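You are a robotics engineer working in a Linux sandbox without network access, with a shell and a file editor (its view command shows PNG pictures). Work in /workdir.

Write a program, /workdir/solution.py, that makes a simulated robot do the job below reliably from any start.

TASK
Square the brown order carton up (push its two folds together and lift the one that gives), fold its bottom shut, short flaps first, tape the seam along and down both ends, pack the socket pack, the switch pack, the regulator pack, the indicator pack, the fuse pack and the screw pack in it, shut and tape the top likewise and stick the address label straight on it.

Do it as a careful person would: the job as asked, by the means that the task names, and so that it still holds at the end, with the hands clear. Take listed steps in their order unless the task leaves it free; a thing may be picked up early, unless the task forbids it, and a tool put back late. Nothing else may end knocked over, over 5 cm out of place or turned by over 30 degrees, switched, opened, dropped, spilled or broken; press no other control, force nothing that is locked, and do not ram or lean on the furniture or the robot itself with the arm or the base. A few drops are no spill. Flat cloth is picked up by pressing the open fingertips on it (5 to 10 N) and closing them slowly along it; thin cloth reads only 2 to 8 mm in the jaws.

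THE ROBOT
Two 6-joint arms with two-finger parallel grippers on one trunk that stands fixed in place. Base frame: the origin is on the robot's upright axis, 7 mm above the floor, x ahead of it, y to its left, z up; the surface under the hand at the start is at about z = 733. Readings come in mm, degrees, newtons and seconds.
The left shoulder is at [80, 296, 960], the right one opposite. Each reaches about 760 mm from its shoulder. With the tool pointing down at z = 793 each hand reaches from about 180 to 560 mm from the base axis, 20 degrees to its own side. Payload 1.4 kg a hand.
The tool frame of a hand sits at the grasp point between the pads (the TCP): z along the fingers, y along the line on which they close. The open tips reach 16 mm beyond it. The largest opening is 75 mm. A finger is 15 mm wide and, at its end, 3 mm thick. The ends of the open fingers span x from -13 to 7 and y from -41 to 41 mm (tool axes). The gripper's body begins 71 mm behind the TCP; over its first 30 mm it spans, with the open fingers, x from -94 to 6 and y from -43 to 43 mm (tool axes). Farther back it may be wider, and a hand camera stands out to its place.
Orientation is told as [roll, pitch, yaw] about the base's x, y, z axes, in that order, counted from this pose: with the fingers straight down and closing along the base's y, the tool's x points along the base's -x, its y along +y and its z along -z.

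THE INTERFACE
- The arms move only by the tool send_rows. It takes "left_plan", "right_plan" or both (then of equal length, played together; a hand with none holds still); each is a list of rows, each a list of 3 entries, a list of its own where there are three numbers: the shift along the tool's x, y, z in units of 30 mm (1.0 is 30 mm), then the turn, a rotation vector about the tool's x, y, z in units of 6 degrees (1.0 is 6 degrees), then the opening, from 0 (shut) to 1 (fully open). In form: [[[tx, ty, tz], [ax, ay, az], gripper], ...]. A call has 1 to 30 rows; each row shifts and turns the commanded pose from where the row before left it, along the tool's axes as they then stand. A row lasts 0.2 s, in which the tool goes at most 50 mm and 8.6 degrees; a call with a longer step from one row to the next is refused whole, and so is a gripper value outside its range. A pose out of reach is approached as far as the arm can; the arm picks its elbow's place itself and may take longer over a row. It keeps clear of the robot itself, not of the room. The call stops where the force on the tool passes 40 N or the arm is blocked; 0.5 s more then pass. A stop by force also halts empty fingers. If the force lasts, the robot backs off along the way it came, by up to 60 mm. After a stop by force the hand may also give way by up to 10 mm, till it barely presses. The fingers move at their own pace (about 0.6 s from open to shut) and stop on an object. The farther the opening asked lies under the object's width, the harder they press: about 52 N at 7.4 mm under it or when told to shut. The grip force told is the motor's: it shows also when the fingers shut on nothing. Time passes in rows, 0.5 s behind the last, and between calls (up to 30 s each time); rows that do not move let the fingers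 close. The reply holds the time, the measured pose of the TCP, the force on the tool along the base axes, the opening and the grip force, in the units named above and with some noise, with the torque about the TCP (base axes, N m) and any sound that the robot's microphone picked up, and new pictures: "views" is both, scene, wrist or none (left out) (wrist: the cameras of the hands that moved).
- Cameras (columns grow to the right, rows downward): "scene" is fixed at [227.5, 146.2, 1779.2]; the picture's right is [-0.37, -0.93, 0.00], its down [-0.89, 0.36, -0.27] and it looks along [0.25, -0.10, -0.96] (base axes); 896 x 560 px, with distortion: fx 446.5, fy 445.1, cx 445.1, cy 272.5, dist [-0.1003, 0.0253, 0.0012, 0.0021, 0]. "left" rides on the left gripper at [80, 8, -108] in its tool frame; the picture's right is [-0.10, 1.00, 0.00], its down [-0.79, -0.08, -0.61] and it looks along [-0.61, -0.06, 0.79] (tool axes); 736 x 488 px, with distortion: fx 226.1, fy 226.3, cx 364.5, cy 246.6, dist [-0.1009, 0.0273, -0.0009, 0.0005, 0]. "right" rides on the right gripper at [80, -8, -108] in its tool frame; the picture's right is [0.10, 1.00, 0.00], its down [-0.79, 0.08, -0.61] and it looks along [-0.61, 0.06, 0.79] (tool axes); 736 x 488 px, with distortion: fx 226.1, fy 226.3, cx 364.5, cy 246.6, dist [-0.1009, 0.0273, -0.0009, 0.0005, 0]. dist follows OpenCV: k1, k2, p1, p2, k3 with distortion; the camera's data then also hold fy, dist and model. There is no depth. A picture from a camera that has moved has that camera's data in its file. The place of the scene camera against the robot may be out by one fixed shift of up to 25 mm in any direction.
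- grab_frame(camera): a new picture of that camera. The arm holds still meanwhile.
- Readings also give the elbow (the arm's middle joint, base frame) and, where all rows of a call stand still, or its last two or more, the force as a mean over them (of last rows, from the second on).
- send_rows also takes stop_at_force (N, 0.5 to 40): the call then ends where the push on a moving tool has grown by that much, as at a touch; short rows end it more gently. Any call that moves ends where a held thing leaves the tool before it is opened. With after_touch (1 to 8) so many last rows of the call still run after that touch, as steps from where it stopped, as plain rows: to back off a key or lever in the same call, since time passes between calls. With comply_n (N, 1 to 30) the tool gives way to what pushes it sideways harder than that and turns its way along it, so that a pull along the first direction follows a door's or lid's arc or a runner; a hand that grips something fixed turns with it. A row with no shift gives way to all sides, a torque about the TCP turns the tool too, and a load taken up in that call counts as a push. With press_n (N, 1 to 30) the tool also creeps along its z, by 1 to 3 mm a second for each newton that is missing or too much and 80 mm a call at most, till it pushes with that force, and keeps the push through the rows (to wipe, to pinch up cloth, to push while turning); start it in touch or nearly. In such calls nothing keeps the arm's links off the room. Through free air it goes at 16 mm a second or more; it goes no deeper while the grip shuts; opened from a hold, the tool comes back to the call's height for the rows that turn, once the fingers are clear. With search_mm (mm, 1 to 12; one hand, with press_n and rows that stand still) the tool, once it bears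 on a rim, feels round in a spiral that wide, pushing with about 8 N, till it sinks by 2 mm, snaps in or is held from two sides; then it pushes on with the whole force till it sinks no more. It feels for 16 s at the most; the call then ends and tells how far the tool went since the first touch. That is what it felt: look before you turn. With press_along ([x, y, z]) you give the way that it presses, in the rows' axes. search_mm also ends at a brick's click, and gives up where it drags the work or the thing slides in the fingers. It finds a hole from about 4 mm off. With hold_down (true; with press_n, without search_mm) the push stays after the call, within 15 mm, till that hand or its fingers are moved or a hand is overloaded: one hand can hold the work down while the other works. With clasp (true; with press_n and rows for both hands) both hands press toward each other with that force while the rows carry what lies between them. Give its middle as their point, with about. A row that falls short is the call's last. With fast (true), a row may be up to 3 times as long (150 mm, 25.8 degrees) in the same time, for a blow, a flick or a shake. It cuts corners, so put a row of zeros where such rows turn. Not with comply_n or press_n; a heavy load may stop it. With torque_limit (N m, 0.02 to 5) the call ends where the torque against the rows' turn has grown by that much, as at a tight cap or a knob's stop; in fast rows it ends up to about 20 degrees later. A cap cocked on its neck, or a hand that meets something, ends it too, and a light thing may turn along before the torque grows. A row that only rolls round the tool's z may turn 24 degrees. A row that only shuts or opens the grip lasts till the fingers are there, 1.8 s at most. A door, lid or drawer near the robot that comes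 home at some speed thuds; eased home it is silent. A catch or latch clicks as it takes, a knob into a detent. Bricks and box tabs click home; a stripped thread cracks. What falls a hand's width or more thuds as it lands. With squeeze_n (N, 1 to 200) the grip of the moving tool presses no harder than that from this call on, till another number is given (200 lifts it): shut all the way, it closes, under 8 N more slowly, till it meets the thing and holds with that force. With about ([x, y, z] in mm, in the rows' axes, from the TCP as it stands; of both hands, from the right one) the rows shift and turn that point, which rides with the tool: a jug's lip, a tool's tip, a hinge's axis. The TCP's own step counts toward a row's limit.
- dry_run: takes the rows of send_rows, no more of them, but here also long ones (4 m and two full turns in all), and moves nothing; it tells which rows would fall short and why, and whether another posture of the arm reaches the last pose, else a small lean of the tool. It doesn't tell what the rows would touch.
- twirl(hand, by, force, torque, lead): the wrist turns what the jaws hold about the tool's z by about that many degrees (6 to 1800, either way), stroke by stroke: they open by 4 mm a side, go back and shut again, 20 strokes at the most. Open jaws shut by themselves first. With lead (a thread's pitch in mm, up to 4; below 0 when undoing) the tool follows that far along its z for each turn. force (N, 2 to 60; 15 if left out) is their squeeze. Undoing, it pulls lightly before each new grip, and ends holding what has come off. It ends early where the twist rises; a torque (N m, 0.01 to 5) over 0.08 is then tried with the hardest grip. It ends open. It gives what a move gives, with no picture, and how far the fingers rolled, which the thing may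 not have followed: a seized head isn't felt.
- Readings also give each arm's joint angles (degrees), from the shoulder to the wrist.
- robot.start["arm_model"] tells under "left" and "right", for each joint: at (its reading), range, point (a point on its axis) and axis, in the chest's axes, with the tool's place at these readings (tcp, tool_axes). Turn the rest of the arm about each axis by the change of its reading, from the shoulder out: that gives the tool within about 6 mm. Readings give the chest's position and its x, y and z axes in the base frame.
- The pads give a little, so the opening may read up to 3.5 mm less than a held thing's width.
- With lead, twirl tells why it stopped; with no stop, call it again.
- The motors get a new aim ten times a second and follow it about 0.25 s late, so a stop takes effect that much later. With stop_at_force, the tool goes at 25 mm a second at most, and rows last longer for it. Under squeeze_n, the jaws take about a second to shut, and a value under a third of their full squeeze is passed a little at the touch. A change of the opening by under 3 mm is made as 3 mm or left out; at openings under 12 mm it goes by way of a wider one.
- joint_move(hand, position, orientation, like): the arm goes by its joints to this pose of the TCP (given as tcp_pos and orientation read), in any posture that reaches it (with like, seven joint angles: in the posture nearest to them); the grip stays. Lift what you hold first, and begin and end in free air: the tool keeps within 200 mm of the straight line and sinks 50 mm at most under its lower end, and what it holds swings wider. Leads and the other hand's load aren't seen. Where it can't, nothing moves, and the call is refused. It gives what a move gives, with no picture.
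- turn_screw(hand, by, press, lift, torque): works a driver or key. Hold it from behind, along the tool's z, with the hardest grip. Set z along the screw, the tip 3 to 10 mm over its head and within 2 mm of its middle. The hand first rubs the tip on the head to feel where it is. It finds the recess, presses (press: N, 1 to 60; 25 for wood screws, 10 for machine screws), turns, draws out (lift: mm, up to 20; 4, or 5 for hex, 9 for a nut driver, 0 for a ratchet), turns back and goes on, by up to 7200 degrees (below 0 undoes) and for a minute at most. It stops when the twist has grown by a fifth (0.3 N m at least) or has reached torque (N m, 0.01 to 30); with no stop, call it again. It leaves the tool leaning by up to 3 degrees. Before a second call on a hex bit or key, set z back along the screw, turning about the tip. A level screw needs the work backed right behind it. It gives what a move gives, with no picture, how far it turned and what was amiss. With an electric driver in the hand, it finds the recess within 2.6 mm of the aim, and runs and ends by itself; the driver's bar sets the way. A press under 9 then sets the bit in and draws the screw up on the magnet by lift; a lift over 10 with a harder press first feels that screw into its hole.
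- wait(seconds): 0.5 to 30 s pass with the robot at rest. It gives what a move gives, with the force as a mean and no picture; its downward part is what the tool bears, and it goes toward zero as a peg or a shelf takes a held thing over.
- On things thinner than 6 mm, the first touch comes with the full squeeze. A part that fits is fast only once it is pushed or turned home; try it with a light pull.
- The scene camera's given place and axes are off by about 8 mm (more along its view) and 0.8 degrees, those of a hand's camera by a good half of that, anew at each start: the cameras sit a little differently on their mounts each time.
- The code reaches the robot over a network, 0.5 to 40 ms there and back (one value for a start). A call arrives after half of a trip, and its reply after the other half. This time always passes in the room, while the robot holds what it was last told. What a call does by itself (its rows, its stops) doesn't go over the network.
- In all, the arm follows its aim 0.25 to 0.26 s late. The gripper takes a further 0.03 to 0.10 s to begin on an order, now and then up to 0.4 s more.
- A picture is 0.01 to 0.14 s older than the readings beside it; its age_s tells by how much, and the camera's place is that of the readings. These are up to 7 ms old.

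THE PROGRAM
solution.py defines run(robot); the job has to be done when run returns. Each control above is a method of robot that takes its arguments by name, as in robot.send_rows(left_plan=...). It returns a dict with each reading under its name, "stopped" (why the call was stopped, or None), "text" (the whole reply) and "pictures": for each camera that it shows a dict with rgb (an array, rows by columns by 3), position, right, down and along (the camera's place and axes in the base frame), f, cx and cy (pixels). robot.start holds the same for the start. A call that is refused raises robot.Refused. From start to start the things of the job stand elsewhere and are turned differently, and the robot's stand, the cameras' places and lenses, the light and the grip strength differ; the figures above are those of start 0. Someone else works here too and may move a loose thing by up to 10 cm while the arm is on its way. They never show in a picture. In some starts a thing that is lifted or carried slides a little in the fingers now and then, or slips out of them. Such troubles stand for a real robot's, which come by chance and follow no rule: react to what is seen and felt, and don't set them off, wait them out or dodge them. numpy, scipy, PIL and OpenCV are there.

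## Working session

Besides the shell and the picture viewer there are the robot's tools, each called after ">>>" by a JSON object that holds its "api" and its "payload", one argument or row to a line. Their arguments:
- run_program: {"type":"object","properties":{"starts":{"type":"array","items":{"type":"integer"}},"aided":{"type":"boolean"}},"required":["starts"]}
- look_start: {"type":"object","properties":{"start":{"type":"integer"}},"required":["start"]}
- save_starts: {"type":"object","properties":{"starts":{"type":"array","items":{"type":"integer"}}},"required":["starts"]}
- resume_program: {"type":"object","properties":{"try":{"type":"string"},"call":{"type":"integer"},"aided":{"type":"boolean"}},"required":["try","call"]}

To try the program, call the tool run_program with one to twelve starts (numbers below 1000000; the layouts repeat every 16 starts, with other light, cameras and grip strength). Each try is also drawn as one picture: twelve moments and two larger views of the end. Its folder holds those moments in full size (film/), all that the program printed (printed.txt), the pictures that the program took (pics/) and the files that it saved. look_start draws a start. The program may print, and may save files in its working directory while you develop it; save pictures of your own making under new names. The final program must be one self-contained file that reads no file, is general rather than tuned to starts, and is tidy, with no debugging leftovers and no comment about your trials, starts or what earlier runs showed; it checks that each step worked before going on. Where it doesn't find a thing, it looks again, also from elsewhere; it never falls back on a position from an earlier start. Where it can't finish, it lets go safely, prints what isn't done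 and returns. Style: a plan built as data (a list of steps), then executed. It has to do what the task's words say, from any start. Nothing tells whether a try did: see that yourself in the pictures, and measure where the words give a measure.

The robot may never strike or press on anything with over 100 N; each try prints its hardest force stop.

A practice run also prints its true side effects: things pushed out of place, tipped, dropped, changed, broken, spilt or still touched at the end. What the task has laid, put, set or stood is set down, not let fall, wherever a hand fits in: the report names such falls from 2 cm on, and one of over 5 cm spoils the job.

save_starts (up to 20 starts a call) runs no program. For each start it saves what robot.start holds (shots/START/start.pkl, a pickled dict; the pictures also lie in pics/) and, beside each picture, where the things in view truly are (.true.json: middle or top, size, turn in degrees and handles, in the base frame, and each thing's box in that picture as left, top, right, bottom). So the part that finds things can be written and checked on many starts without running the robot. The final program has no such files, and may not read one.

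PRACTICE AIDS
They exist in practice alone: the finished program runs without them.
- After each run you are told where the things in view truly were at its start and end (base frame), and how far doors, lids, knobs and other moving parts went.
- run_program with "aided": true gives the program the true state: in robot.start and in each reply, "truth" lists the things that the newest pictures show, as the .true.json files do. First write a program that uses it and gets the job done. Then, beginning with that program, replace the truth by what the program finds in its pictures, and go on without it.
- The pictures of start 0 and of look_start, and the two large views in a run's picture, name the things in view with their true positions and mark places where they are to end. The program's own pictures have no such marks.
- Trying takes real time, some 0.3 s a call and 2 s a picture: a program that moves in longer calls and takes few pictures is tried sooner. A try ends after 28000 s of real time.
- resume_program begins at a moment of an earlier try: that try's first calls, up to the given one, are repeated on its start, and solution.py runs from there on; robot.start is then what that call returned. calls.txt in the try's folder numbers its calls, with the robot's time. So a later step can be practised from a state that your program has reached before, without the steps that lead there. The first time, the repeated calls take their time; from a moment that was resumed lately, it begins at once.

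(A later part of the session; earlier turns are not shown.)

```bash
cd /workdir; cat src/c_see.py
```

```text
# ---------------------------------------------------------------- seeing

def colours(shift=0.0, card=.4):
    """Lowest and highest hue, saturation and brightness (the table's is 1), for the packs' shift of hue
    and the carton's saturation."""
    return {"brown": ((20, .55 * card, .22), (46, card + .25, 9)),
            "green": ((90, .28, .15), (150, 1, 9)),
            "yellow": ((39 + shift / 2, 1.1 * card, .18), (64, 1, 9)),
            "orange": ((11 + shift, 1.22 * card, .16), (32 + shift, 1, 9)),
            "red": ((-24, .38, .15), (11 + shift, 1, 9)),
            "navy": ((185, .11, .1), (245, .7, 1)),
            "scarlet": ((-22, .3, .15), (15, 1, 9)),
            "amber": ((17, card + .1, .15), (42, 1, 9))}


def lookup(image, pixels):
    pixels = pixels.astype(np.float32)
    return cv2.remap(image, pixels[..., 0], pixels[..., 1], cv2.INTER_LINEAR) / np.float32(255)


def hue_image(rgb):
    hsv = cv2.cvtColor(rgb.astype(np.float32), cv2.COLOR_RGB2HSV)
    hsv[..., 0] = (hsv[..., 0] + 40) % 360 - 40
    return hsv


def own_hand(width):
    """Solids, in the tool's axes, that cover the gripper as its own camera sees it."""
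    parts = [block(-98, 10, -56, 56, -110, -62), block(-80, -6, -40, 40, -260, -110)]
    for side in (1, -1):
        inner = width / 2 - 2
        parts.append(np.array([block(-90, 10, inner, inner + 46, -70, 0)[0],
                               block(-9, 10, inner, inner + 9, 0, 19)[1]]) * (1, side, 1))
    return parts


class View:
    """A hand camera's picture, free of distortion, whose place follows the arm's trim."""

    def __init__(self, picture, arm, other):
        self.arm, self.q = arm, arm.q
        p, R = arm.told
        self.seat = (R.T @ (picture["position"] - p),
                     R.T @ np.array([picture[axis] for axis in ("right", "down", "along")]).T)
        self.focus, self.middle = vec(picture["f"], picture.get("fy", picture["f"])), vec(picture["cx"], picture["cy"])
        lens = np.vstack([np.column_stack([np.diag(self.focus), self.middle]), EZ])
        raw = cv2.undistort(picture["rgb"], lens, vec(*picture.get("dist", np.zeros(5))))
        self.rgb = cv2.GaussianBlur(raw, (0, 0), .6)
        self.free = self.unblocked(raw.any(-1), other)

    def pose(self):
        p, R = self.arm.place(self.q)
        return p + R @ (self.seat[0] + self.arm.trim[15:18]), R @ from_rotvec(self.arm.trim[18:]) @ self.seat[1]

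    def rays(self, pixels):
        """Unit rays in the camera's axes."""
        rays = np.concatenate([(pixels - self.middle) / self.focus, np.ones((*pixels.shape[:-1], 1))], -1)
        return rays / np.linalg.norm(rays, axis=-1, keepdims=True)

    def project(self, points):
        eye, axes = self.pose()
        local = (points - eye) @ axes
        return local[..., :2] / np.maximum(local[..., 2:], .1) * self.focus + self.middle

    def unblocked(self, filled, other):
        """The part of the picture that neither hand nor arm hides."""
        height, width = filled.shape
        rays = self.rays(np.stack(np.meshgrid(np.arange(1.5, width, 4), np.arange(1.5, height, 4)), -1))
        hidden = np.zeros(rays.shape[:2], bool)
        for solid in own_hand(self.arm.width):
            hidden |= pierced(faces(solid), self.seat[0] + self.arm.trim[15:18], rays @ self.seat[1].T)
        eye, axes = self.pose()
        own, others = (arm.balls(arm.posture(arm.q))[:ARM_BALLS] for arm in (self.arm, other))
        for *centre, radius in (*others, *own[WRIST_BALL:]):
            local = (centre - eye) @ axes
            hidden |= rays @ local > math.sqrt(max(0, local @ local - (radius + 10) ** 2))
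        shown = cv2.resize((~hidden).astype(np.uint8), (width, height)) & filled
        return 255 * cv2.erode(shown, np.ones((5, 5)))

    def tint(self):
        """The colour cast, from the many grey pixels."""
        pixels = self.rgb[::4, ::4].reshape(-1, 3)
        logs = np.log(pixels[(pixels.max(1) < 245) & (pixels.min(1) > 25)])
        return np.exp(np.median(logs - logs.mean(1, keepdims=True), 0))

    def balance(self, grey, limits):
        self.grey = grey
        hsv = hue_image(self.rgb / 255 / grey)
        self.mask = {colour: cv2.inRange(hsv, *span) & self.free for colour, span in limits.items()}
        self.mask["white"] = (np.clip(160 * (hsv[..., 2] * (1 - hsv[..., 1]) - .3), 0, 255)).astype(np.uint8) & self.free


class Thing:
    """Something made of coloured prisms. On the table, x is its place, its turn and whatever else shapes it;
    in a hand, x is how far it has slid and turned between the jaws."""

    def __init__(self, name, world, build, x=NOTHING, weight=(0, NOTHING), bulk=()):
        self.name, self.world, self.build, self.x = name, world, build, np.array(x, float)
        self.weight, self.bulk = weight, np.array(bulk, float)
        self.holder = self.grasp = self.source = None

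    def seat(self, x=None):
        """The tool's pose in the thing's own axes."""
        x = self.x if x is None else x
        return Way(self.grasp.p + self.grasp.R @ (x[0], 0, x[1]), self.grasp.R @ rot(EY, x[2]))

    def pose(self, x=None):
        if self.holder is None:
            return self.world.pose(self.x if x is None else x)
        (p, R), seat = self.holder.place(self.holder.q), self.seat(x)
        return p - R @ seat.R.T @ seat.p, R @ seat.R.T

    def parts(self, x=None):
        x = self.x if x is None else x
        origin, axes = self.pose(x)
        return [(colour, origin + solid @ axes.T) for colour, solid in self.build(*x[3:])]

    def corners(self, x=None):
        return np.vstack([solid.reshape(-1, 3) for _, solid in self.parts(x)])


def outline(solid, eye):
    """The pairs of corners that bound a prism as seen from the eye, each pair in the same sense."""
    normals, offsets = faces(solid)
    front, n = normals @ eye > offsets, solid.shape[1]
    rays = solid.reshape(-1, 3) - eye
    return [(a, b) if cross(rays[a], rays[b]) @ rays.mean(0) < 0 else (b, a) for i in range(n)
            for a, b, other in ((i, (i + 1) % n, n), (n + i, n + (i + 1) % n, n + 1), (i, n + i, (i - 1) % n))
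            if front[i] != front[other]]


def edges(view, thing, things, radius):
    """Where the thing's outline truly runs: the two corners of each edge and a ray that touches it.
    Also gives the number of outline points that were in sight."""
    eye, found, first, tried = view.pose()[0], [np.zeros((0, 5))], 0, 0
    parts = thing.parts()
    hiding = [faces(solid) for other in things if other is not thing for _, solid in other.parts()]
    for colour, solid in parts:
        corners, start = solid.reshape(-1, 3), first
        first += len(corners)
        spots = [(i, j, t) for i, j in outline(solid, eye) for length in [norm(corners[i] - corners[j])] if length > 8
                 for t in np.linspace(0, 1, int(length / (5 + length / 30)) + 2)[1:-1]]
        if not colour or not spots:
            continue
        i, j, t = map(np.array, zip(*spots))
        along = corners[j] - corners[i]
        points = corners[i] + t[:, None] * along
        outward = np.cross(along, points - eye)
        outward *= (np.sign(((points - corners.mean(0)) * outward).sum(1)) / np.linalg.norm(outward, axis=1))[:, None]
        pixels = view.project(points)
        keep = lookup(view.free, pixels[None])[0] > .5
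        if not keep.any():
            continue
        for planes in hiding + [faces(other) for shade, other in parts if shade and other is not solid]:
            keep &= ~pierced(planes, eye, points + 2 * outward - eye)
        tried += keep.sum()
        normals = (view.project(points + along * 1e-3) - pixels)[:, ::-1] * (1, -1)
        normals *= (np.sign(((view.project(points + outward) - pixels) * normals).sum(1))
                    / (np.linalg.norm(normals, axis=1) + 1e-12))[:, None]
        good, true = crossings(view, colour, pixels, normals, radius)
        found.append(np.column_stack([start + i, start + j, view.rays(true)])[keep & good])
    found = np.vstack(found)
    return (found[:, 0].astype(int), found[:, 1].astype(int), found[:, 2:]), tried


def crossings(view, colour, pixels, normals, radius):
    """Along each normal: whether the colour gives way to something grey, and exactly where."""
    steps = np.arange(-radius - 4, radius + 4.1, .5)
    lines = pixels[:, None] + steps[:, None] * normals[:, None]
    total = np.cumsum(lookup(view.mask[colour], lines), 1)
    drop = (2 * total[:, 8:-8] - total[:, 2:-14] - total[:, 14:-2]) / 6 * (1 - .004 * abs(steps[8:-8]))
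    near = np.take_along_axis(lines, (drop.argmax(1)[:, None] + np.arange(1, 16))[..., None], 1)
    shades = lookup(view.rgb, near) / view.grey
    inside, outside = shades[:, :3].mean(1), shades[:, -3:].mean(1) + 1e-6
    good = (drop.max(1) > (.08 if colour == "white" else .7)) & (lookup(view.free, near).min(1) > .5)
    telling = inside - outside
    telling -= .95 * outside * ((telling * outside).sum(1) / (outside ** 2).sum(1))[:, None]
    share = np.einsum("nkc,nc->nk", shades[:, 2:-2] - outside[:, None], telling)
    share = np.clip(share / (((inside - outside) * telling).sum(1)[:, None] + 1e-9), 0, 1)
    return good & (outside.min(1) > .68 * outside.max(1)), near[:, 2] + normals * (share.sum(1)[:, None] / 2 - .25)


def misses(pose, corners, match):
    """How far, in pixels, the matched rays pass outside their edges."""
    (eye, axes), (i, j, rays) = pose, match
    normals = np.cross(corners[i] - eye, corners[j] - eye)
    return 226 * (normals * (rays @ axes.T)).sum(1) / np.linalg.norm(normals, axis=1)


def refine(thing, views, things, radii=(8, 4, 3)):
    """Fits the thing to its outlines; gives the share of the outline that agrees."""
    start, spread = thing.x.copy(), vec(15, 15, 10, 5, 5, 5, 5, 5)[:len(thing.x)]
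    for radius in radii:
        found = [(view.pose(), *edges(view, thing, things, radius)) for view in views]

        def residuals(x):
            corners = thing.corners(x)
            return np.concatenate([misses(pose, corners, match) for pose, match, _ in found])

        thing.x, r = solve(residuals, thing.x, spread, max(.8, radius / 5), centre=start)
    return float(np.exp(-r * r / 3).sum() / (15 + sum(tried for *_, tried in found)))


def cover(thing, views, colour, steps):
    """Shifts, turns and folds a large thing until it covers the most of its colour and the least else."""
    worth = [cv2.resize(2 * view.mask[colour].astype(np.float32) - view.free, None, fx=.25, fy=.25,
                        interpolation=cv2.INTER_AREA) / 255 for view in views]
    start = thing.x.copy()

    def score(x):
        solids, total = np.array([solid.reshape(-1, 3) for _, solid in thing.parts(x)]), 0
        for view, chart in zip(views, worth):
            shadow = np.zeros(chart.shape, np.uint8)
            for pixels in np.clip(4 * view.project(solids) - 6, -1e4, 1e4).astype(np.int32):
                cv2.fillConvexPoly(shadow, cv2.convexHull(pixels), 1, shift=4)
            total += chart[shadow > 0].sum()
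        return total - 15 * (abs(x - start) / steps).sum()

    best = score(start)
    for scale in (1, 1, 1, 1, 1, .5, .5, .5, .25, .25, .12):
        for step in scale * np.vstack([np.diag(steps), -np.diag(steps)]):
            value = score(thing.x + step)
            if value > best:
                best, thing.x = value, thing.x + step
    return best


CELL = 4
GRID = np.stack(np.meshgrid(np.arange(40, 960, CELL), np.arange(-840, 960, CELL), 0, indexing="ij"), -1)[:, :, 0]


def paint(chart, points, value, origin=GRID[0, 0]):
    """Fills the hull of some points on a chart of the table."""
    cells = (points.reshape(-1, 3) - origin)[:, 1::-1] / CELL
    cv2.fillConvexPoly(chart, cv2.convexHull((16 * cells).astype(np.int32)), value, shift=4)


def gaps(shapes):
    """A function that tells how far points lie from the nearest of these shapes, seen from above."""
    chart = np.ones(GRID.shape[:2], np.uint8)
    for shape in shapes:
        paint(chart, shape, 0)
    chart = CELL * cv2.distanceTransform(chart, cv2.DIST_L2, 5)

    def gap(points):
        cells = np.clip(np.rint((points - GRID[0, 0])[..., :2] / CELL).astype(int), 0, np.array(chart.shape) - 1)
        return chart[cells[..., 0], cells[..., 1]]

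    return gap


def overhead(views, colour, z):
    """For each cell of a level plane, the share of the views that show the colour there."""
    seen, count, points = 0, .02, (GRID + z * EZ).astype(np.float32)
    for view in views:
        pixels, sight = view.project(points), view.pose()[0] - points
        weight = np.maximum(sight[..., 2], 0) ** 2 / np.einsum("ijk,ijk->ij", sight, sight)
        seen, count = seen + weight * lookup(view.mask[colour], pixels), count + weight * lookup(view.free, pixels)
    return (seen / count).astype(np.float32)


def search(thing, views, layers, yaws, allowed, count=3):
    """The places and turns at which the thing best matches the views, seen at a height for each colour."""
    charts = {colour: overhead(views, colour, z) for colour, z in layers.items()}
    charts = {colour: np.maximum(chart, np.percentile(chart, 70)) for colour, chart in charts.items()}
    parts, scores = thing.build(*thing.x[3:]), []
    half = int(max(np.linalg.norm(solid[..., :2], axis=-1).max() for _, solid in parts) / CELL) + 5
    for yaw in yaws:
        score = 0
        for colour, chart in charts.items():
            inside, whole = np.zeros((2, 2 * half + 1, 2 * half + 1), np.uint8)
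            for shade, solid in parts:
                for image, value in ((whole, 1), (inside, int(shade == colour))):
                    paint(image, solid @ rot(EZ, yaw).T, value, -half * CELL)
            around = cv2.dilate(whole, cv2.getStructuringElement(cv2.MORPH_ELLIPSE, (7, 7))) - inside
            score = score + cv2.filter2D(chart, -1, inside / inside.sum() - around / around.sum())
        scores.append(score * allowed)
    best, turn, places = np.max(scores, 0), np.argmax(scores, 0), []
    for _ in range(count):
        cell = np.unravel_index(best.argmax(), best.shape)
        places.append((float(best[cell]), vec(*GRID[cell][:2], yaws[turn[cell]])))
        best[np.linalg.norm(GRID - GRID[cell], axis=-1) < 30] = 0
    return [place for score, place in places if score >= .6 * places[0][0]]


def landmark(views, colour):
    """A small patch of one colour that many views agree on: its place, and each view's ray to it."""
    blobs = []
    for view in views:
        count, labels, stats, middles = cv2.connectedComponentsWithStats(view.mask[colour])
        cut = np.unique(labels[cv2.erode(view.free, np.ones((5, 5)), borderValue=0) < 1])
        eye, axes = view.pose()
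        for k in range(1, count):
            ray = view.rays(middles[k])
            far = (eye[2] - 760) / max(-(axes @ ray)[2], .02)
            if k not in cut and stats[k, 4] > 40 and 25 < far * math.sqrt(stats[k, 4] * ray[2] ** 3) / 226 < 130:
                blobs.append((view, ray, eye, axes @ ray, eye + far * axes @ ray))
    options = [(point, [(view, ray) for view, ray, eye, way, _ in blobs if unit(point - eye) @ way > cs(10)[0]])
               for *_, point in blobs]
    return max(options, key=lambda option: len({id(view) for view, _ in option[1]}), default=(NOTHING, []))
```

```bash
cd /workdir; cat src/d_world.py; cat src/e_job.py
```

```text
# ---------------------------------------------------------------- the things of the job

PACKS = {"socket pack": ("green", (50, 62, 44)), "switch pack": ("navy", (50, 62, 44)),
         "regulator pack": ("orange", (50, 60, 42)), "indicator pack": ("red", (48, 60, 28)),
         "fuse pack": ("yellow", (48, 60, 32)), "screw pack": ("white", (40, 55, 30))}
# The carton, outside: half its length and width, its board, and a flap's length.
LONG, WIDE, BOARD, FLAP = 113.5, 78.5, 3.5, 75.0
# How high the short flaps' creases lie over the table.
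UPTURNED_RIM, UPRIGHT_RIM = 178.0, 106.0
# The length of the table; a wall stands at its right end.
TABLE = 1400


def pack_shape(colour, size):
    x, y, z = size
    return [(colour, block(-x / 2, x / 2, -y / 2, y / 2, z - .1 if colour == "white" else 0, z))]


def lying_carton(opening):
    """The carton on its front wall, top flaps towards x; its end walls stand at the opening angle."""
    c, s = cs(opening)
    inner = [vec(110, BOARD), vec(-110, BOARD), vec(-110 - 150 * c, BOARD + 150 * s), vec(110 - 150 * c, BOARD + 150 * s)]
    walls = []
    for a, b, half in zip(inner, inner[1:] + inner[:1], (128.5, 125, 128.5, 125)):
        out = BOARD * unit(vec(a[1] - b[1], b[0] - a[0]))
        walls.append(("brown", prism([a, b, b + out, a + out], -half, half)[..., [2, 0, 1]]))
    return walls


def standing_carton(rim, opening, *folds):
    """The carton with four flaps up, folded by these angles: the left, right, far and near one."""
    parts = [block(-WIDE, WIDE, -LONG, LONG, 0, BOARD)] if rim == UPRIGHT_RIM else []
    for side, fold in zip((90, -90, 0, 180), folds):
        out, half, height = (LONG, WIDE, rim) if side % 180 else (WIDE, LONG, rim + BOARD)
        flap = block(-BOARD / 2, BOARD / 2, BOARD - half, half - BOARD, 0, FLAP) @ rot(EY, -fold).T
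        parts += [solid @ rot(EZ, side).T for solid in (block(out - BOARD, out, -half, half, 0, height),
                                                        flap + (out - BOARD / 2, 0, height))]
    return [("brown", solid - solid[..., :1] * cs(opening)[0] * EY) for solid in parts]


def tipped_carton():
    """The carton on its back wall, its shut bottom towards x."""
    return [("brown", block(-100, 85, -LONG, LONG, 0, 2 * WIDE))]


# The carton's shape, and what shapes it at first, after each quarter turn away from the robot.
STANCES = [(lying_carton, (90,)), (partial(standing_carton, UPTURNED_RIM), (90, 0, 0, 0, 0)),
           (tipped_carton, ()), (partial(standing_carton, UPRIGHT_RIM), (90, 0, 0, 0, 0))]
LYING, UPTURNED, TIPPED, UPRIGHT = range(4)
GUN_BULK = [(-45, 0, 30, 16), (-10, 0, 30, 16), (103, 0, 30, 28), (153, 0, 30, 28), (103, 50, 30, 28),
            (153, 50, 30, 28), (195, -15, 27, 25), (233, -33, 15, 14), (233, -33, 45, 14)]


def gun_shape():
    """The tape gun on its side, from the middle of its handle: head, roll, hub and handle."""
    return [(None, prism([(50, -30), (247, -45), (247, -19), (150, 50)], 0, 54)),
            ("amber", prism(disc(128.5, 25, 53), 5.5, 54.5)), ("scarlet", prism(disc(128.5, 25, 33), 54, 55)),
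            ("scarlet", block(-59.5, 67, -10, 10, 15, 44.5))]


def feeder_shape():
    """The feeder, from the middle of its label, whose free end lies towards -x."""
    return [(None, block(-33, 85, -60, 60, 0, 75)), ("white", block(-57, 57, -38, 38, 75.4, 75.5))]


def board_shape():
    return [("white", block(0, 70, -210, 210, 0, 450))]


class World:
    """Where the things are, as far as the hands' cameras have shown."""

    def __init__(self, arms):
        self.arms, self.level, self.grey, self.limits = arms, 741.0, {}, colours()
        self.carton, self.stance = Thing("carton", self, lying_carton, (0, 0, 0, 2)), LYING
        self.gun = Thing("tape gun", self, gun_shape, weight=(4.5, vec(115, 15, 26)), bulk=GUN_BULK)
        self.feeder = Thing("label feeder", self, feeder_shape)
        self.board = Thing("board", self, board_shape)
        self.packs = [Thing(name, self, partial(pack_shape, colour, (x, y, z)), weight=(.8, z / 2 * EZ),
                            bulk=[(i * (x / 2 - 11), j * (y / 2 - 11), 14, 14) for i in (-1, 1) for j in (-1, 1)])
                      for name, (colour, (x, y, z)) in PACKS.items()]
        self.things = [self.carton, self.gun, self.feeder, *self.packs]
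        self.corner = NOTHING

    def pose(self, x):
        return vec(x[0], x[1], self.level), rot(EZ, x[2])

    def tabletop(self, *bounds):
        """A block in the axes of the table, counted from its near left corner."""
        origin, axes = self.pose(self.corner)
        return origin + block(*bounds) @ axes.T

    def brinks(self):
        return [self.tabletop(-500, 0, -1800, 200), self.tabletop(-500, 900, -20, 400)]

    def solids(self, *without):
        standing = [thing for thing in (*self.things, self.board) if thing not in without and thing.holder is None]
        return [self.tabletop(-600, 900, -TABLE - 300, -TABLE - 20, 0, 900),
                *(solid for thing in standing for _, solid in thing.parts())]

    def learn_colours(self, views):
        spots = GRID[65:165:2, 80:330:2] + self.level * EZ
        for hand, arm in self.arms.items():
            own = [view for view in views if view.arm is arm]
            tint = np.median([view.tint() for view in own], 0)
            shades = np.vstack([lookup(view.rgb, pixels)[lookup(view.free, pixels) > .9]
                                for view in own for pixels in [view.project(spots)]]) / tint
            self.grey[hand] = tint * np.median(shades.max(1)[shades.min(1) > .75 * shades.max(1)])
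        self.balance(views)
        green, brown = (np.median(hue_image(np.vstack([view.rgb[view.mask[colour] > 0][::9] / view.grey
                                                       for view in views])[None])[0], 0) for colour in ("green", "brown"))
        self.limits = colours(float(np.clip(green[0] - 119, -9, 9)), float(brown[1]))
        self.balance(views)

    def balance(self, views):
        for view in views:
            view.balance(self.grey[view.arm.hand], self.limits)
        return views

    def adjust(self, residuals, x, spread, noise, rounds):
        """Fits both arms' trims together with some further unknowns."""
        left, right = self.arms.values()

        def whole(y):
            left.trim, right.trim = y[:21].copy(), y[21:42].copy()
            return residuals(y[42:])

        y, r = solve(whole, np.concatenate([left.trim, right.trim, x]), np.concatenate([TRIM_SPREAD, TRIM_SPREAD, spread]),
                     noise, rounds, np.concatenate([TRIM, TRIM, x]))
        return y[42:], r

    def trim_roughly(self, views):
        marks = [landmark(views, colour) for colour in ("green", "yellow", "red", "orange")]

        def residuals(x):
            poses = {view: view.pose() for view in views}
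            return 226 * np.concatenate([unit((point - poses[view][0]) @ poses[view][1]) - ray
                                         for point, (_, sights) in zip(x.reshape(-1, 3), marks) for view, ray in sights])

        x = np.concatenate([point for point, _ in marks])
        for noise in (15, 4):
            x, r = self.adjust(residuals, x, np.tile((60, 60, 8), len(marks)), noise, 3)

    def trim_finely(self, views, things, radii):
        for radius in radii:
            matches = [(view, k, match) for view in views for k, thing in enumerate(things)
                       for match, _ in [edges(view, thing, self.things, radius)] if len(match[0])]

            def residuals(x):
                self.level, halos = x[-1], x[3::4]
                for thing, values in zip(things, x[:-1].reshape(-1, 4)):
                    thing.x[:3] = values[:3]
                poses, corners = {view: view.pose() for view in views}, [thing.corners() for thing in things]
                return np.concatenate([misses(poses[view], corners[k], match) - halos[k]
                                       for view, k, match in matches])

            x = vec(*np.ravel([(*thing.x[:3], 0) for thing in things]), self.level)
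            r = self.adjust(residuals, x, vec(*(20, 20, 10, .2) * len(things), 20), max(.8, radius / 5), 2)[1]
        return r

    def spot(self, thing, views, known, exact=True):
        """Searches the whole table for a thing, away from those known; gives how well it fits."""
        allowed = np.ones(GRID.shape[:2], np.uint8)
        for other in known:
            for _, solid in other.parts() if other is not thing else ():
                paint(allowed, solid, 0)
        if thing is not self.board:
            paint(allowed, np.vstack([self.board.corners(), self.board.corners() + 400 * EX]), 0)
        layers = {colour: self.level + solid[..., 2].max() for colour, solid in thing.build(*thing.x[3:]) if colour}
        yaws = range(-180, 180, 6) if thing is self.gun else range(-90, 90, 6)
        if thing is self.board:
            layers, yaws, allowed = {"white": self.level + 10}, range(-24, 25, 3), allowed * (GRID[..., 0] > 540)
        places, fits = search(thing, views, layers, yaws, cv2.erode(allowed, np.ones((7, 7)))), []
        thing.x[:3] = places[0]
        if not exact:
            return None
        for place in places:
            for turn in (0, 90) if thing in self.packs else (0,):
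                thing.x[:3] = place + turn * EZ
                fits.append((refine(thing, views, known), list(thing.x)))
        fit, thing.x[:] = max(fits)
        return fit

    def find_corner(self, views):
        """The table's near edge and its ends: the lines along which the picture changes most."""
        chart = np.log(overhead(views, "white", self.level) + .2)
        middles = np.array([thing.corners().mean(0) for thing in self.things])

        def contrast(point, inward, span):
            if ((middles - point) @ inward).min() < 15:
                return -np.inf
            line = point + np.arange(*span, 12)[:, None] * cross(EZ, inward)
            inner, outer = lookup(chart, np.array([np.maximum(line, (140, -999, 0)) + side * inward - GRID[0, 0]
                                                   for side in (4, -4)])[..., 1::-1] / CELL) * 255
            return np.clip(inner - outer, -.1, .15).sum()

        _, near, yaw = max((contrast(near * EX, heading(yaw), (-450, 650)), near, yaw)
                           for near in range(150, 460, 3) for yaw in np.arange(-22, 22, .5))
        along = heading(yaw + 90)
        ends = [near * EX + ((middles - near * EX) @ along).min() * along - spare * along for spare in range(190, 320, 3)]
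        right = max(ends, key=lambda end: contrast(end, along, (-650, -20))
                    + sum(abs(contrast(end + TABLE * along, -along, (x, x + 200))) for x in (20, 220, 420)))
        self.corner = right + TABLE * along + yaw * EZ

    def turn_carton_right(self, views):
        """Of the flat carton's two like turns, takes the one that has its flaps' slits in the right place."""
        origin, axes = self.carton.pose()
        other = vec(*(origin - 150 * axes[:, 1])[:2], wrap(self.carton.x[2] + 180), 2)

        def slits(x):
            origin, axes = self.carton.pose(x)
            points = origin + np.array([[(t, u, 11) for u in range(-56, -23)] for t in (-110, -90, -70, 70, 90, 110)]) @ axes.T
            lines = [line for view in views for pixels in [view.project(points)]
                     for line in lookup(view.rgb, pixels)[..., 0][lookup(view.free, pixels).min(1) > .5]]
            return np.mean([line.min() / (np.median(line) + 1e-6) for line in lines])

        self.carton.x = min(self.carton.x, other, key=slits)

    def survey(self, views):
        self.learn_colours(views)
        self.trim_roughly(views)
        self.spot(self.board, views, [], False)
        for i, thing in enumerate(self.things):
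            self.spot(thing, views, self.things[:i], False)
        self.turn_carton_right(views)
        self.trim_finely(views, self.things, (14, 8, 5))
        self.turn_carton_right(views)
        fits = {thing: self.spot(thing, views, self.things) for thing in self.things[1:]}
        r = self.trim_finely(views, [self.carton, *(thing for thing in fits if fits[thing] > .25)], (4, 3))
        self.spot(self.board, views, [], False)
        self.find_corner(views)
        return fits, r

    def find_carton(self, views):
        cover(self.carton, views, "brown", vec(25, 25, 12, 20, 30, 30, 30, 30)[:len(self.carton.x)])
        return refine(self.carton, views, self.things)

    def stand(self, stance, place):
        self.stance, (self.carton.build, shape) = stance, STANCES[stance]
        self.carton.x = vec(*place[:3], *shape)

    def find(self, thing, views):
        """Looks for a thing where it was and then everywhere; tells whether it was found."""
        before = thing.x.copy()
        if thing is self.carton:
            fit = self.find_carton(views)
        else:
            fit = refine(thing, views, self.things, (12, 6, 3))
            near = fit, list(thing.x)
            if fit < .6:
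                fit, thing.x[:] = max(near, (self.spot(thing, views, self.things) - .1, list(thing.x)))
        note(self, thing, before, fit)  #DEV
        if fit < .3:
            thing.x = before
        return fit >= .3


# ---------------------------------------------------------------- getting about and looking

BODY = block(-100, 145, -425, 425, 600, 890)
HOME = (-10, 0, 90, 60, 90, 0)
VIAS = [HOME, (-30, 10, 90, 10, 60, 0), (15, -10, 80, 50, 90, 0)]
# Postures that show the table from many sides, so that the arms' own errors come out.
SURVEY = [(12, 14, 147, -34, 43, 58), (52, -16, 136, 17, 110, 49), (4, 30, 101, -8, 24, 91), (4, 36, 91, 79, 55, 77),
          (-23, 27, 110, 73, 64, 33), (21, 30, 83, 39, 51, 13), (-19, 40, 78, 67, 26, -78), (-34, -12, 142, -5, 22, -67),
          (-23, 9, 137, -21, 48, -63), (23, 30, 87, 55, 52, -107), (44, -15, 137, 49, 116, -108)]
OVERVIEW = [(20, -8, 112, 60, 128, -96), (40, 9, 70, 79, 119, -101), (1, 14, 50, 78, 118, -79)]


class Job(Rig):
    """The robot together with what it knows of the room."""

    def __init__(self, robot):
        super().__init__(robot)
        self.world = World(self.arm)
        self.station = self.gun_home = None

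    def other(self, hand):
        return self.right if hand == "left" else self.left

    def scene(self, *without):
        return Scene([BODY, self.world.tabletop(0, 900, -1700, 50, -60, 0), *self.world.solids(*without)])

    def ease(self, hand, ways, scene, skip=TIP_BALLS):
        """How well some poses suit the arm: the least of its room and of twice its joints' slack."""
        arm = self.arm[hand]
        ease = 2 * min(map(arm.slack, ways))
        return ease - 100 if ease < 0 else min(ease, *(scene.room(arm.balls(way)[skip:ARM_BALLS]) for way in ways))

    def easiest(self, hand, make, options, *without):
        """Of the options for a function that makes ways, the first that suits well, or else the best."""
        scene, best = self.scene(*without), (-np.inf, None)
        for option in options:
            best = max(best, (self.ease(hand, make(*option), scene), option), key=lambda pair: pair[0])
            if best[0] >= 16:
                break
        if best[0] < 8 or VERBOSE: print('  !ease', hand, round(best[0]), best[1])  #DEV
        return make(*best[1])

    def route(self, hand, goal, others):
        """The shortest chain of joint moves that keeps clear of the room and of the other arm's balls."""
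        arm, scene = self.arm[hand], self.scene()
        ends = [arm.goal.but(force=NOTHING), goal]
        vias = [end.but(up * EZ - back * end.R[:, 2]) for end in ends for up, back in ((60, 0), (150, 0), (40, 80))]
        vias += [arm.posture(arm.joints(end) - lift) for end in ends for lift in vec((0, 20, 0, 0, 0, 0), (0, 45, 0, 0, 0, 0))]
        nodes = ends + [via.but(grip=goal.grip) for via in vias + list(map(arm.posture, VIAS)) if arm.slack(via) > 1]
        joints = list(map(arm.joints, nodes))

        def room(way):
            spheres = arm.balls(way.but(grip=goal.grip if norm(way.p - arm.goal.p) > 70 else None))
            return min(scene.room(spheres), apart(spheres, others) - 15)

        tight = [(end.p, room(end)) for end in ends]

        @lru_cache(None)
        def spare(i, j):
            ways = map(arm.posture, np.linspace(joints[i], joints[j], 3 + int(length(i, j) / 3)))
            return min(room(way) - min(22, *(min(had, 16) + .12 * norm(way.p - p) - 4 for p, had in tight)) for way in ways)

        def length(i, j):
            return norm((joints[i] - joints[j]) * (1, 1, 1, .6, .5, .4))

        chains = [(0, *between, 1) for count in range(3) for between in itertools.permutations(range(2, len(nodes)), count)]
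        best = (-np.inf, None)
        for stops in sorted(chains, key=lambda stops: sum(map(length, stops, stops[1:])) + 5 * len(stops)):
            best = max(best, (min(map(spare, stops, stops[1:])), stops))
            if best[0] >= 0:
                break
        if best[0] < 0 or tight[1][1] < 5: print('  !route', hand, round(best[0]), best[1], [round(t[1]) for t in tight], goal.point)  #DEV
        if best[0] < -25:
            raise Trouble(f"the {hand} hand has no free way")
        return [nodes[i] for i in best[1][1:]]

    def travel(self, **goals):
        """Through free air; both hands go at once where they cannot meet."""
        where = {hand: arm.balls(arm.goal) for hand, arm in self.arm.items()}
        paths = {}
        for hand in sorted(goals, key=lambda hand: -apart(self.arm[hand].balls(goals[hand]), where[self.other(hand).hand])):
            arm = self.arm[hand]
            pace = (28, 4.5) if arm.load[0] > 2 else (38, 6.8)
            paths[hand] = arm.swing(self.route(hand, goals[hand], where[self.other(hand).hand]), *pace)
            where[hand] = arm.balls(goals[hand])
        if len(paths) == 2 and all(apart(*(self.arm[hand].balls(path[min(i, len(path) - 1)]) for hand, path in paths.items())) > 40
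                                   for i in range(max(map(len, paths.values())))):
            self.play(paths)
        else:
            for hand, path in paths.items():
                self.play({hand: path})
        self.check_arrival(*goals)

    def check_arrival(self, *hands):
        for hand in hands:
            if norm(self.arm[hand].point() - self.arm[hand].goal.point) > 18:
                raise Trouble(f"the {hand} hand is held up")

    def go_home(self, *hands):
        self.travel(**{hand: self.arm[hand].posture(HOME) for hand in hands})

    def shoot(self, *hands):
        pictures = self.pictures(hands)
        return [View(pictures[hand], self.arm[hand], self.other(hand)) for hand in hands]

    def views(self, *hands):
        return self.world.balance(self.shoot(*hands))

    def gaze(self, hand, target):
        """A pose from which the hand's camera looks down on the target."""
        line = (target - shoulder(hand)) * (1, 1, 0)
        radius = np.clip(norm(line) - 310, 150, 280)
        eye = shoulder(hand) * (1, 1, 0) + unit(line) * radius + (self.world.level + 390) * EZ
        return Way(eye, aim(bearing(line), min(76, bearing((norm(line) - radius, eye[2] - target[2])) + 16)), CAMERA, 75)

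    def behold(self, thing):
        """Views of a thing from both empty hands."""
        hands = [hand for hand, arm in self.arm.items() if not arm.load[0]]
        self.travel(**{hand: self.gaze(hand, thing.corners().mean(0)) for hand in hands})
        return self.views(*hands)

    def overview(self):
        views, hands = [], [hand for hand, arm in self.arm.items() if not arm.load[0]]
        for q in OVERVIEW:
            self.travel(**{hand: self.arm[hand].posture(q, 75) for hand in hands})
            views += self.views(*hands)
        return views

    def find(self, thing, views=None):
        """Finds a thing in these views, or from over it, or else from all round."""
        if not any(self.world.find(thing, look()) for look in
                   [lambda: views] * bool(views) + [partial(self.behold, thing), self.overview]):
            raise Trouble(f"the {thing.name} is nowhere to be seen")


def survey(job):
    views = []
    job.swing(**{hand: arm.posture(HOME, 75) for hand, arm in job.arm.items()})
    for q in SURVEY + OVERVIEW:
        job.swing(**{hand: arm.posture(q) for hand, arm in job.arm.items()})
        views += job.shoot(*HANDS)
    job.world.survey(views)
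    job.station = choose_station(job.world)
    for arm in job.arm.values():
        arm.rest()


def choose_station(world):
    """Where the carton is worked on: between the arms, well on the table and clear of the feeder."""
    edge = world.corner[:2] @ cs(world.corner[2]) / cs(world.corner[2])[0]
    x = np.clip(edge + 110, 425, 460)
    return vec(x, max(10, *(y + 300 - max(0, far - x - 100) for far, y, _ in world.feeder.corners())), 0)
```

```bash
cd /workdir; cat src/f_things.py
```

```text
# ---------------------------------------------------------------- taking things and setting them down

def hover(way):
    return way.but(38 * EZ - 30 * way.R[:, 2], grip=min(75, way.grip + 36))


def grasp_ease(job, hand, grasp, x, scene):
    way = grasp.on(*job.world.pose(x)).but(grip=min(75, grasp.grip + 20))
    ease = job.ease(hand, [way, hover(way)], scene)
    return ease if ease < 0 else min(ease, job.ease(hand, [way.but(8 * EZ)], scene, 0))


def usable(job, hand, thing, grasps, *places, least=5):
    """Those grasps that suit the thing where it lies and at these places, the easy ones first."""
    scene = job.scene(thing)
    eases = [min(grasp_ease(job, hand, grasp, x, scene) for x in (thing.x, *places)) for grasp in grasps]
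    return [grasps[i] for i in sorted(range(len(grasps)), key=lambda i: -min(eases[i], 12)) if eases[i] >= least]


def holds(arm, width):
    return -5 < arm.width - width < 4.5


def reseat(thing):
    """Tells the arm where the weight and the bulk of what it holds now are."""
    seat, (weight, middle) = thing.seat(), thing.weight
    thing.holder.load = weight, (middle - seat.p) @ seat.R
    thing.holder.cargo = np.column_stack([(thing.bulk[:, :3] - seat.p) @ seat.R, thing.bulk[:, 3]])


def part_with(thing):
    """Notes that the thing is out of the hand, about where the hand had it."""
    origin, axes = thing.pose()
    thing.holder.load, thing.holder.cargo = (0, NOTHING), np.zeros((0, 4))
    thing.holder, thing.x = None, vec(*origin[:2], bearing(axes[:, 0]))


def take(job, hand, thing, grasp, squeeze):
    arm, expected = job.arm[hand], grasp.on(*thing.pose())
    job.travel(**{hand: hover(expected)})
    job.find(thing, job.views(hand))
    way = grasp.on(*thing.pose())
    if norm(hover(way).p - arm.goal.p) > 20 or angle(way.R, arm.goal.R) > 20:
        raise Trouble(f"the {thing.name} lies elsewhere now")
    job.move(14, **{hand: [hover(way).but(-20 * EZ), way.but(grip=min(75, way.grip + 20))]})
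    job.jaws(hand, 0, 6, squeeze_n=squeeze)
    miss = arm.point() - way.point  #DEV
    if not holds(arm, grasp.grip):
        raise Trouble(f"the jaws closed to {arm.width:.0f} mm on the {thing.name}")
    thing.holder, thing.grasp, thing.source, thing.x = arm, grasp, thing.x, np.zeros(3)
    reseat(thing)
    job.move(14, **{hand: hover(way).but(grip=0)})
    print('   took', thing.name, 'miss', miss, 'width', arm.width, terr(thing, now()))  #DEV
    check_hold(thing)


def check_hold(thing):
    if not holds(thing.holder, thing.grasp.grip):
        raise Trouble(f"the {thing.name} has slipped")


def gauge_seat(job, thing, views):
    """Measures how the thing sits between the jaws."""
    before = thing.x.copy()
    fit = refine(thing, views, job.world.things, (14, 8, 4, 3))
    note(job.world, thing, before, fit)  #DEV
    if fit < .2:
        thing.x = before
    reseat(thing)


def release(job, thing, play):
    """Opens the jaws by so much."""
    arm = thing.holder
    check_hold(thing)
    part_with(thing)
    job.jaws(arm.hand, 0, 1)
    job.jaws(arm.hand, min(75, thing.grasp.grip + play), squeeze_n=200)


def put(job, thing, x):
    hand = thing.holder.hand

    def down():
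        return thing.seat().but(grip=0).on(*job.world.pose(x))

    job.travel(**{hand: hover(down()).but(grip=0)})
    gauge_seat(job, thing, job.views(hand))
    way = down()
    job.move(12, **{hand: [way.but(30 * EZ), way.but(4 * EZ), way.but(EZ), way.but(-2 * EZ)]})
    print('   down', job.arm[hand].point() - way.point, terr(thing, now()))  #DEV
    job.check_arrival(hand)
    release(job, thing, 20)
    job.move(20, **{hand: hover(way).but(grip=None)})


def berths(job, hand, thing, turns, room):
    """Free places for the thing within the hand's reach: first those with that much room around them."""
    world = job.world
    gap, inside = gaps([*work_zone(job), *world.solids(thing)]), gaps(world.brinks())
    outline = np.vstack([np.linspace(solid[0], np.roll(solid[0], 1, 0), 4).reshape(-1, 3) for _, solid in thing.build()])
    places = []
    for azimuth, turn in itertools.product(SIDE[hand] * np.arange(-24, 80, 3), turns):
        middles, axes = shoulder(hand) + np.arange(220, 530, 12)[:, None] * heading(azimuth), rot(EZ, azimuth + turn)
        free = np.minimum(gap(middles[:, None] + outline @ axes.T).min(1), inside(middles + axes @ thing.weight[1]) - 25)
        places += [(-min(had, room), -k, abs(azimuth), *middle[:2], azimuth + turn)
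                   for k, (middle, had) in enumerate(zip(middles, free)) if had >= 8]
    return [vec(*place[3:]) for place in sorted(places)]


def berth(job, hand, thing, grasps, later, turns, room):
    """One of the grasps, and a free place to take the thing to, at which one of the later grasps suits."""
    scene = job.scene(thing)
    for x in berths(job, hand, thing, turns, room):
        if any(grasp_ease(job, hand, grasp, x, scene) >= 11 for grasp in later):
            for grasp in grasps[:4]:
                if grasp_ease(job, hand, grasp, x, scene) >= 9:
                    return grasp, x
    raise Trouble(f"there is no free place for the {thing.name}")


def in_the_way(job, thing):
    return gaps(work_zone(job))(thing.corners()).min() < 2


# ---------------------------------------------------------------- the tape gun

# To carry the gun, the hand's camera is on the side of the handle's end; to tape, on that of the roll.
CARRYING = [Way(vec(along, 0, 24), aim(0, pitch), grip=20) for pitch, along in ((90, 30), (78, 32), (66, 35), (55, 38))]
TAPING = [Way(vec(35, 0, 24), aim(180, 105), grip=20)]


def park_gun(job):
    """Leaves the gun beside the work, turned so that the hand can take it for taping."""
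    gun = job.world.gun
    if not in_the_way(job, gun) and usable(job, "right", gun, TAPING):
        return
    grasp, x = berth(job, "right", gun, usable(job, "right", gun, CARRYING + TAPING, least=2), TAPING,
                     range(72, 289, 12), 30)
    print('  park', x)  #DEV
    take_gun(job, grasp)
    put(job, gun, x)
    job.find(gun, job.views("right"))


def take_gun(job, grasp):
    gun = job.world.gun
    try:
        take(job, "right", gun, grasp, 200)
    finally:
        if job.gun_home is None and gun.holder:
            job.gun_home = gun.source


def return_gun(job):
    gun = job.world.gun
    if not usable(job, "right", gun, CARRYING + TAPING, job.gun_home, least=0):
        grasp, x = berth(job, "right", gun, usable(job, "right", gun, CARRYING + TAPING, least=2), CARRYING[2:3],
                         (90, -90, 78, -78), 30)
        take_gun(job, grasp)
        put(job, gun, x)
    for grasp in usable(job, "right", gun, CARRYING + TAPING, job.gun_home, least=0)[:1]:
        take_gun(job, grasp)
        put(job, gun, job.gun_home)
        job.find(gun, job.views("right"))
    if norm((gun.x - job.gun_home)[:2]) > 20 or abs(wrap(gun.x[2] - job.gun_home[2])) > 10:
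        raise Trouble("the tape gun is not back in its place")


# ---------------------------------------------------------------- the packs

PACK_SQUEEZE = 14
# Where each pack goes in the carton (across, along, over the table), and the fingers' pitch and lean there.
SLOTS = {"socket pack": (33, 14, 7, 91, 11), "switch pack": (-29, 14, 7, 91, -9),
         "regulator pack": (33, -53, 7, 67, 11), "indicator pack": (-29, -53, 7, 67, -8),
         "fuse pack": (30, 8, 49, 89, 9), "screw pack": (-27, 8, 49, 89, -5)}


def pack_grasps(pack, pitches, azimuths=(90, -90), skews=(0,), back=-5, depth=26):
    x, y, z = PACKS[pack.name][1]
    return [Way(max(9, z - depth) * EZ - back * heading(azimuth), aim(azimuth + skew, pitch), TIP, x if azimuth % 180 else y)
            for skew in skews for pitch in pitches for azimuth in azimuths]


def packing_grasps(pack):
    pitch = SLOTS[pack.name][3]
    return pack_grasps(pack, [pitch], back=7 if pitch < 80 else -5, depth=15)


def draw_in(job, pack):
    """Pulls a pack that is out of easy reach nearer, with a fingertip on its top."""
    world, height = job.world, PACKS[pack.name][1][2]
    gap = gaps([*world.solids(pack), *world.brinks()])
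    line = (pack.pose()[0] - shoulder("left")) * (1, 1, 0)
    corners = pack.corners()
    pulls = [far * heading(bearing(-line) + turn) for far in (30, 50, 70, 90, 110) for turn in range(-90, 91, 15)]
    pulls = [pull for pull in pulls if gap(corners + pull).min() >= 12
             and gap(corners + np.linspace(pull / 4, pull, 6)[:, None]).min() >= 4]
    if not pulls:
        raise Trouble(f"the {pack.name} is hemmed in")
    pull = min(pulls, key=lambda pull: max(400, norm(line + pull)) - min(30, gap(corners + pull).min()))

    def stroke(pitch, roll):
        top = Way(pack.pose()[0] + (height + 2) * EZ + 6 * unit(pull), aim(bearing(line), pitch, roll), TIP, 0)
        return [top.but(40 * EZ - 30 * unit(line)), top.but(10 * EZ), top, top.but(force=-3 * EZ),
                top.but(pull / 8, force=unit(pull) - 3 * EZ), top.but(pull, force=unit(pull) - 3 * EZ),
                top.but(pull), top.but(pull + 45 * EZ)]

    options = [(pitch, roll) for pitch in (60, 50, 42, 35, 30) for roll in (0, 90, -90)]
    job.travel(left=job.easiest("left", stroke, options)[0].but(grip=75))
    job.find(pack, job.views("left"))
    ways = job.easiest("left", stroke, options)
    if norm(ways[0].point - job.left.goal.point) > 20:
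        raise Trouble(f"the {pack.name} lies elsewhere now")
    job.travel(left=ways[0])
    job.move(10, left=ways[1:])
    pack.x[:2] += pull[:2]
    job.jaws("left", 75)
    job.find(pack, job.views("left"))


def ready(job, pack):
    """Sees to it that the pack lies beside the work, where the hand can take it for packing."""
    for _ in range(5):
        if not in_the_way(job, pack) and usable(job, "left", pack, packing_grasps(pack)):
            return
        grasps = usable(job, "left", pack, pack_grasps(pack, (85, 70, 58, 48, 100, 112), (90, -90, 0, 180))
                        + pack_grasps(pack, (70, 58, 48), skews=(12, -12)))
        if not grasps:
            print('  draw', pack.name, pack.x)  #DEV
            draw_in(job, pack)
            continue
        grasp, x = berth(job, "left", pack, grasps, packing_grasps(pack), (-90, 90, 0, 180), 28)
        print('  stage', pack.name, pack.x, x)  #DEV
        take(job, "left", pack, grasp, PACK_SQUEEZE)
        put(job, pack, x)
    raise Trouble(f"the {pack.name} is out of reach")


def gather_packs(job, only_in_the_way):
    for pack in sorted(job.world.things[3:], key=lambda pack: norm(pack.pose()[0] - shoulder("left"))):
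        if in_the_way(job, pack) or not only_in_the_way:
            ready(job, pack)


def stow(job, name):
    world = job.world
    pack, carton = next(pack for pack in world.packs if pack.name == name), world.carton
    across, along, height, _, lean = SLOTS[name]
    if pack not in world.things:
        return
    place_carton(job, packing_place(job), 30, 10, False)
    ready(job, pack)
    grasp = usable(job, "left", pack, packing_grasps(pack))[0]
    take(job, "left", pack, grasp, PACK_SQUEEZE)

    def way(up, share):
        tilt = 14 + share * (lean - 14)
        axes = rot(EY, -tilt) @ rot(EZ, 0 if grasp.R[1, 0] > 0 else 180)
        origin = vec(18 + share * (across - 18), along, height + 25 * abs(cs(tilt)[1]) + up)
        return pack.seat().but(grip=0).on(origin, axes).on(*carton.pose())

    job.travel(left=way(205 - height, 0), right=job.gaze("right", carton.pose()[0] - 150 * EY))
    views = job.views(*HANDS)
    gauge_seat(job, pack, views)
    before = carton.x.copy()
    job.find(carton, views)
    if abs(carton.x - before)[:3].max() > 20:
        raise Trouble("the carton stands elsewhere now")
    ways = [way(190 - height, 0), way(110 - height, .55), way(58 - .6 * height, 1), way(3, 1), way(-2, 1)]
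    print('  slot', [round(job.ease('left', [w], job.scene())) for w in ways], round(job.left.slack(way(205 - height, 0))), job.left.joints(ways[-1]).round())  #DEV
    job.move(12, left=ways)
    release(job, pack, 7)
    world.things.remove(pack)
    job.move(16, left=[way.but(grip=None) for way in ways[2::-1]] + [ways[0].but(10 * EZ, grip=75)])
    peek(job, *HANDS)  #DEV
```

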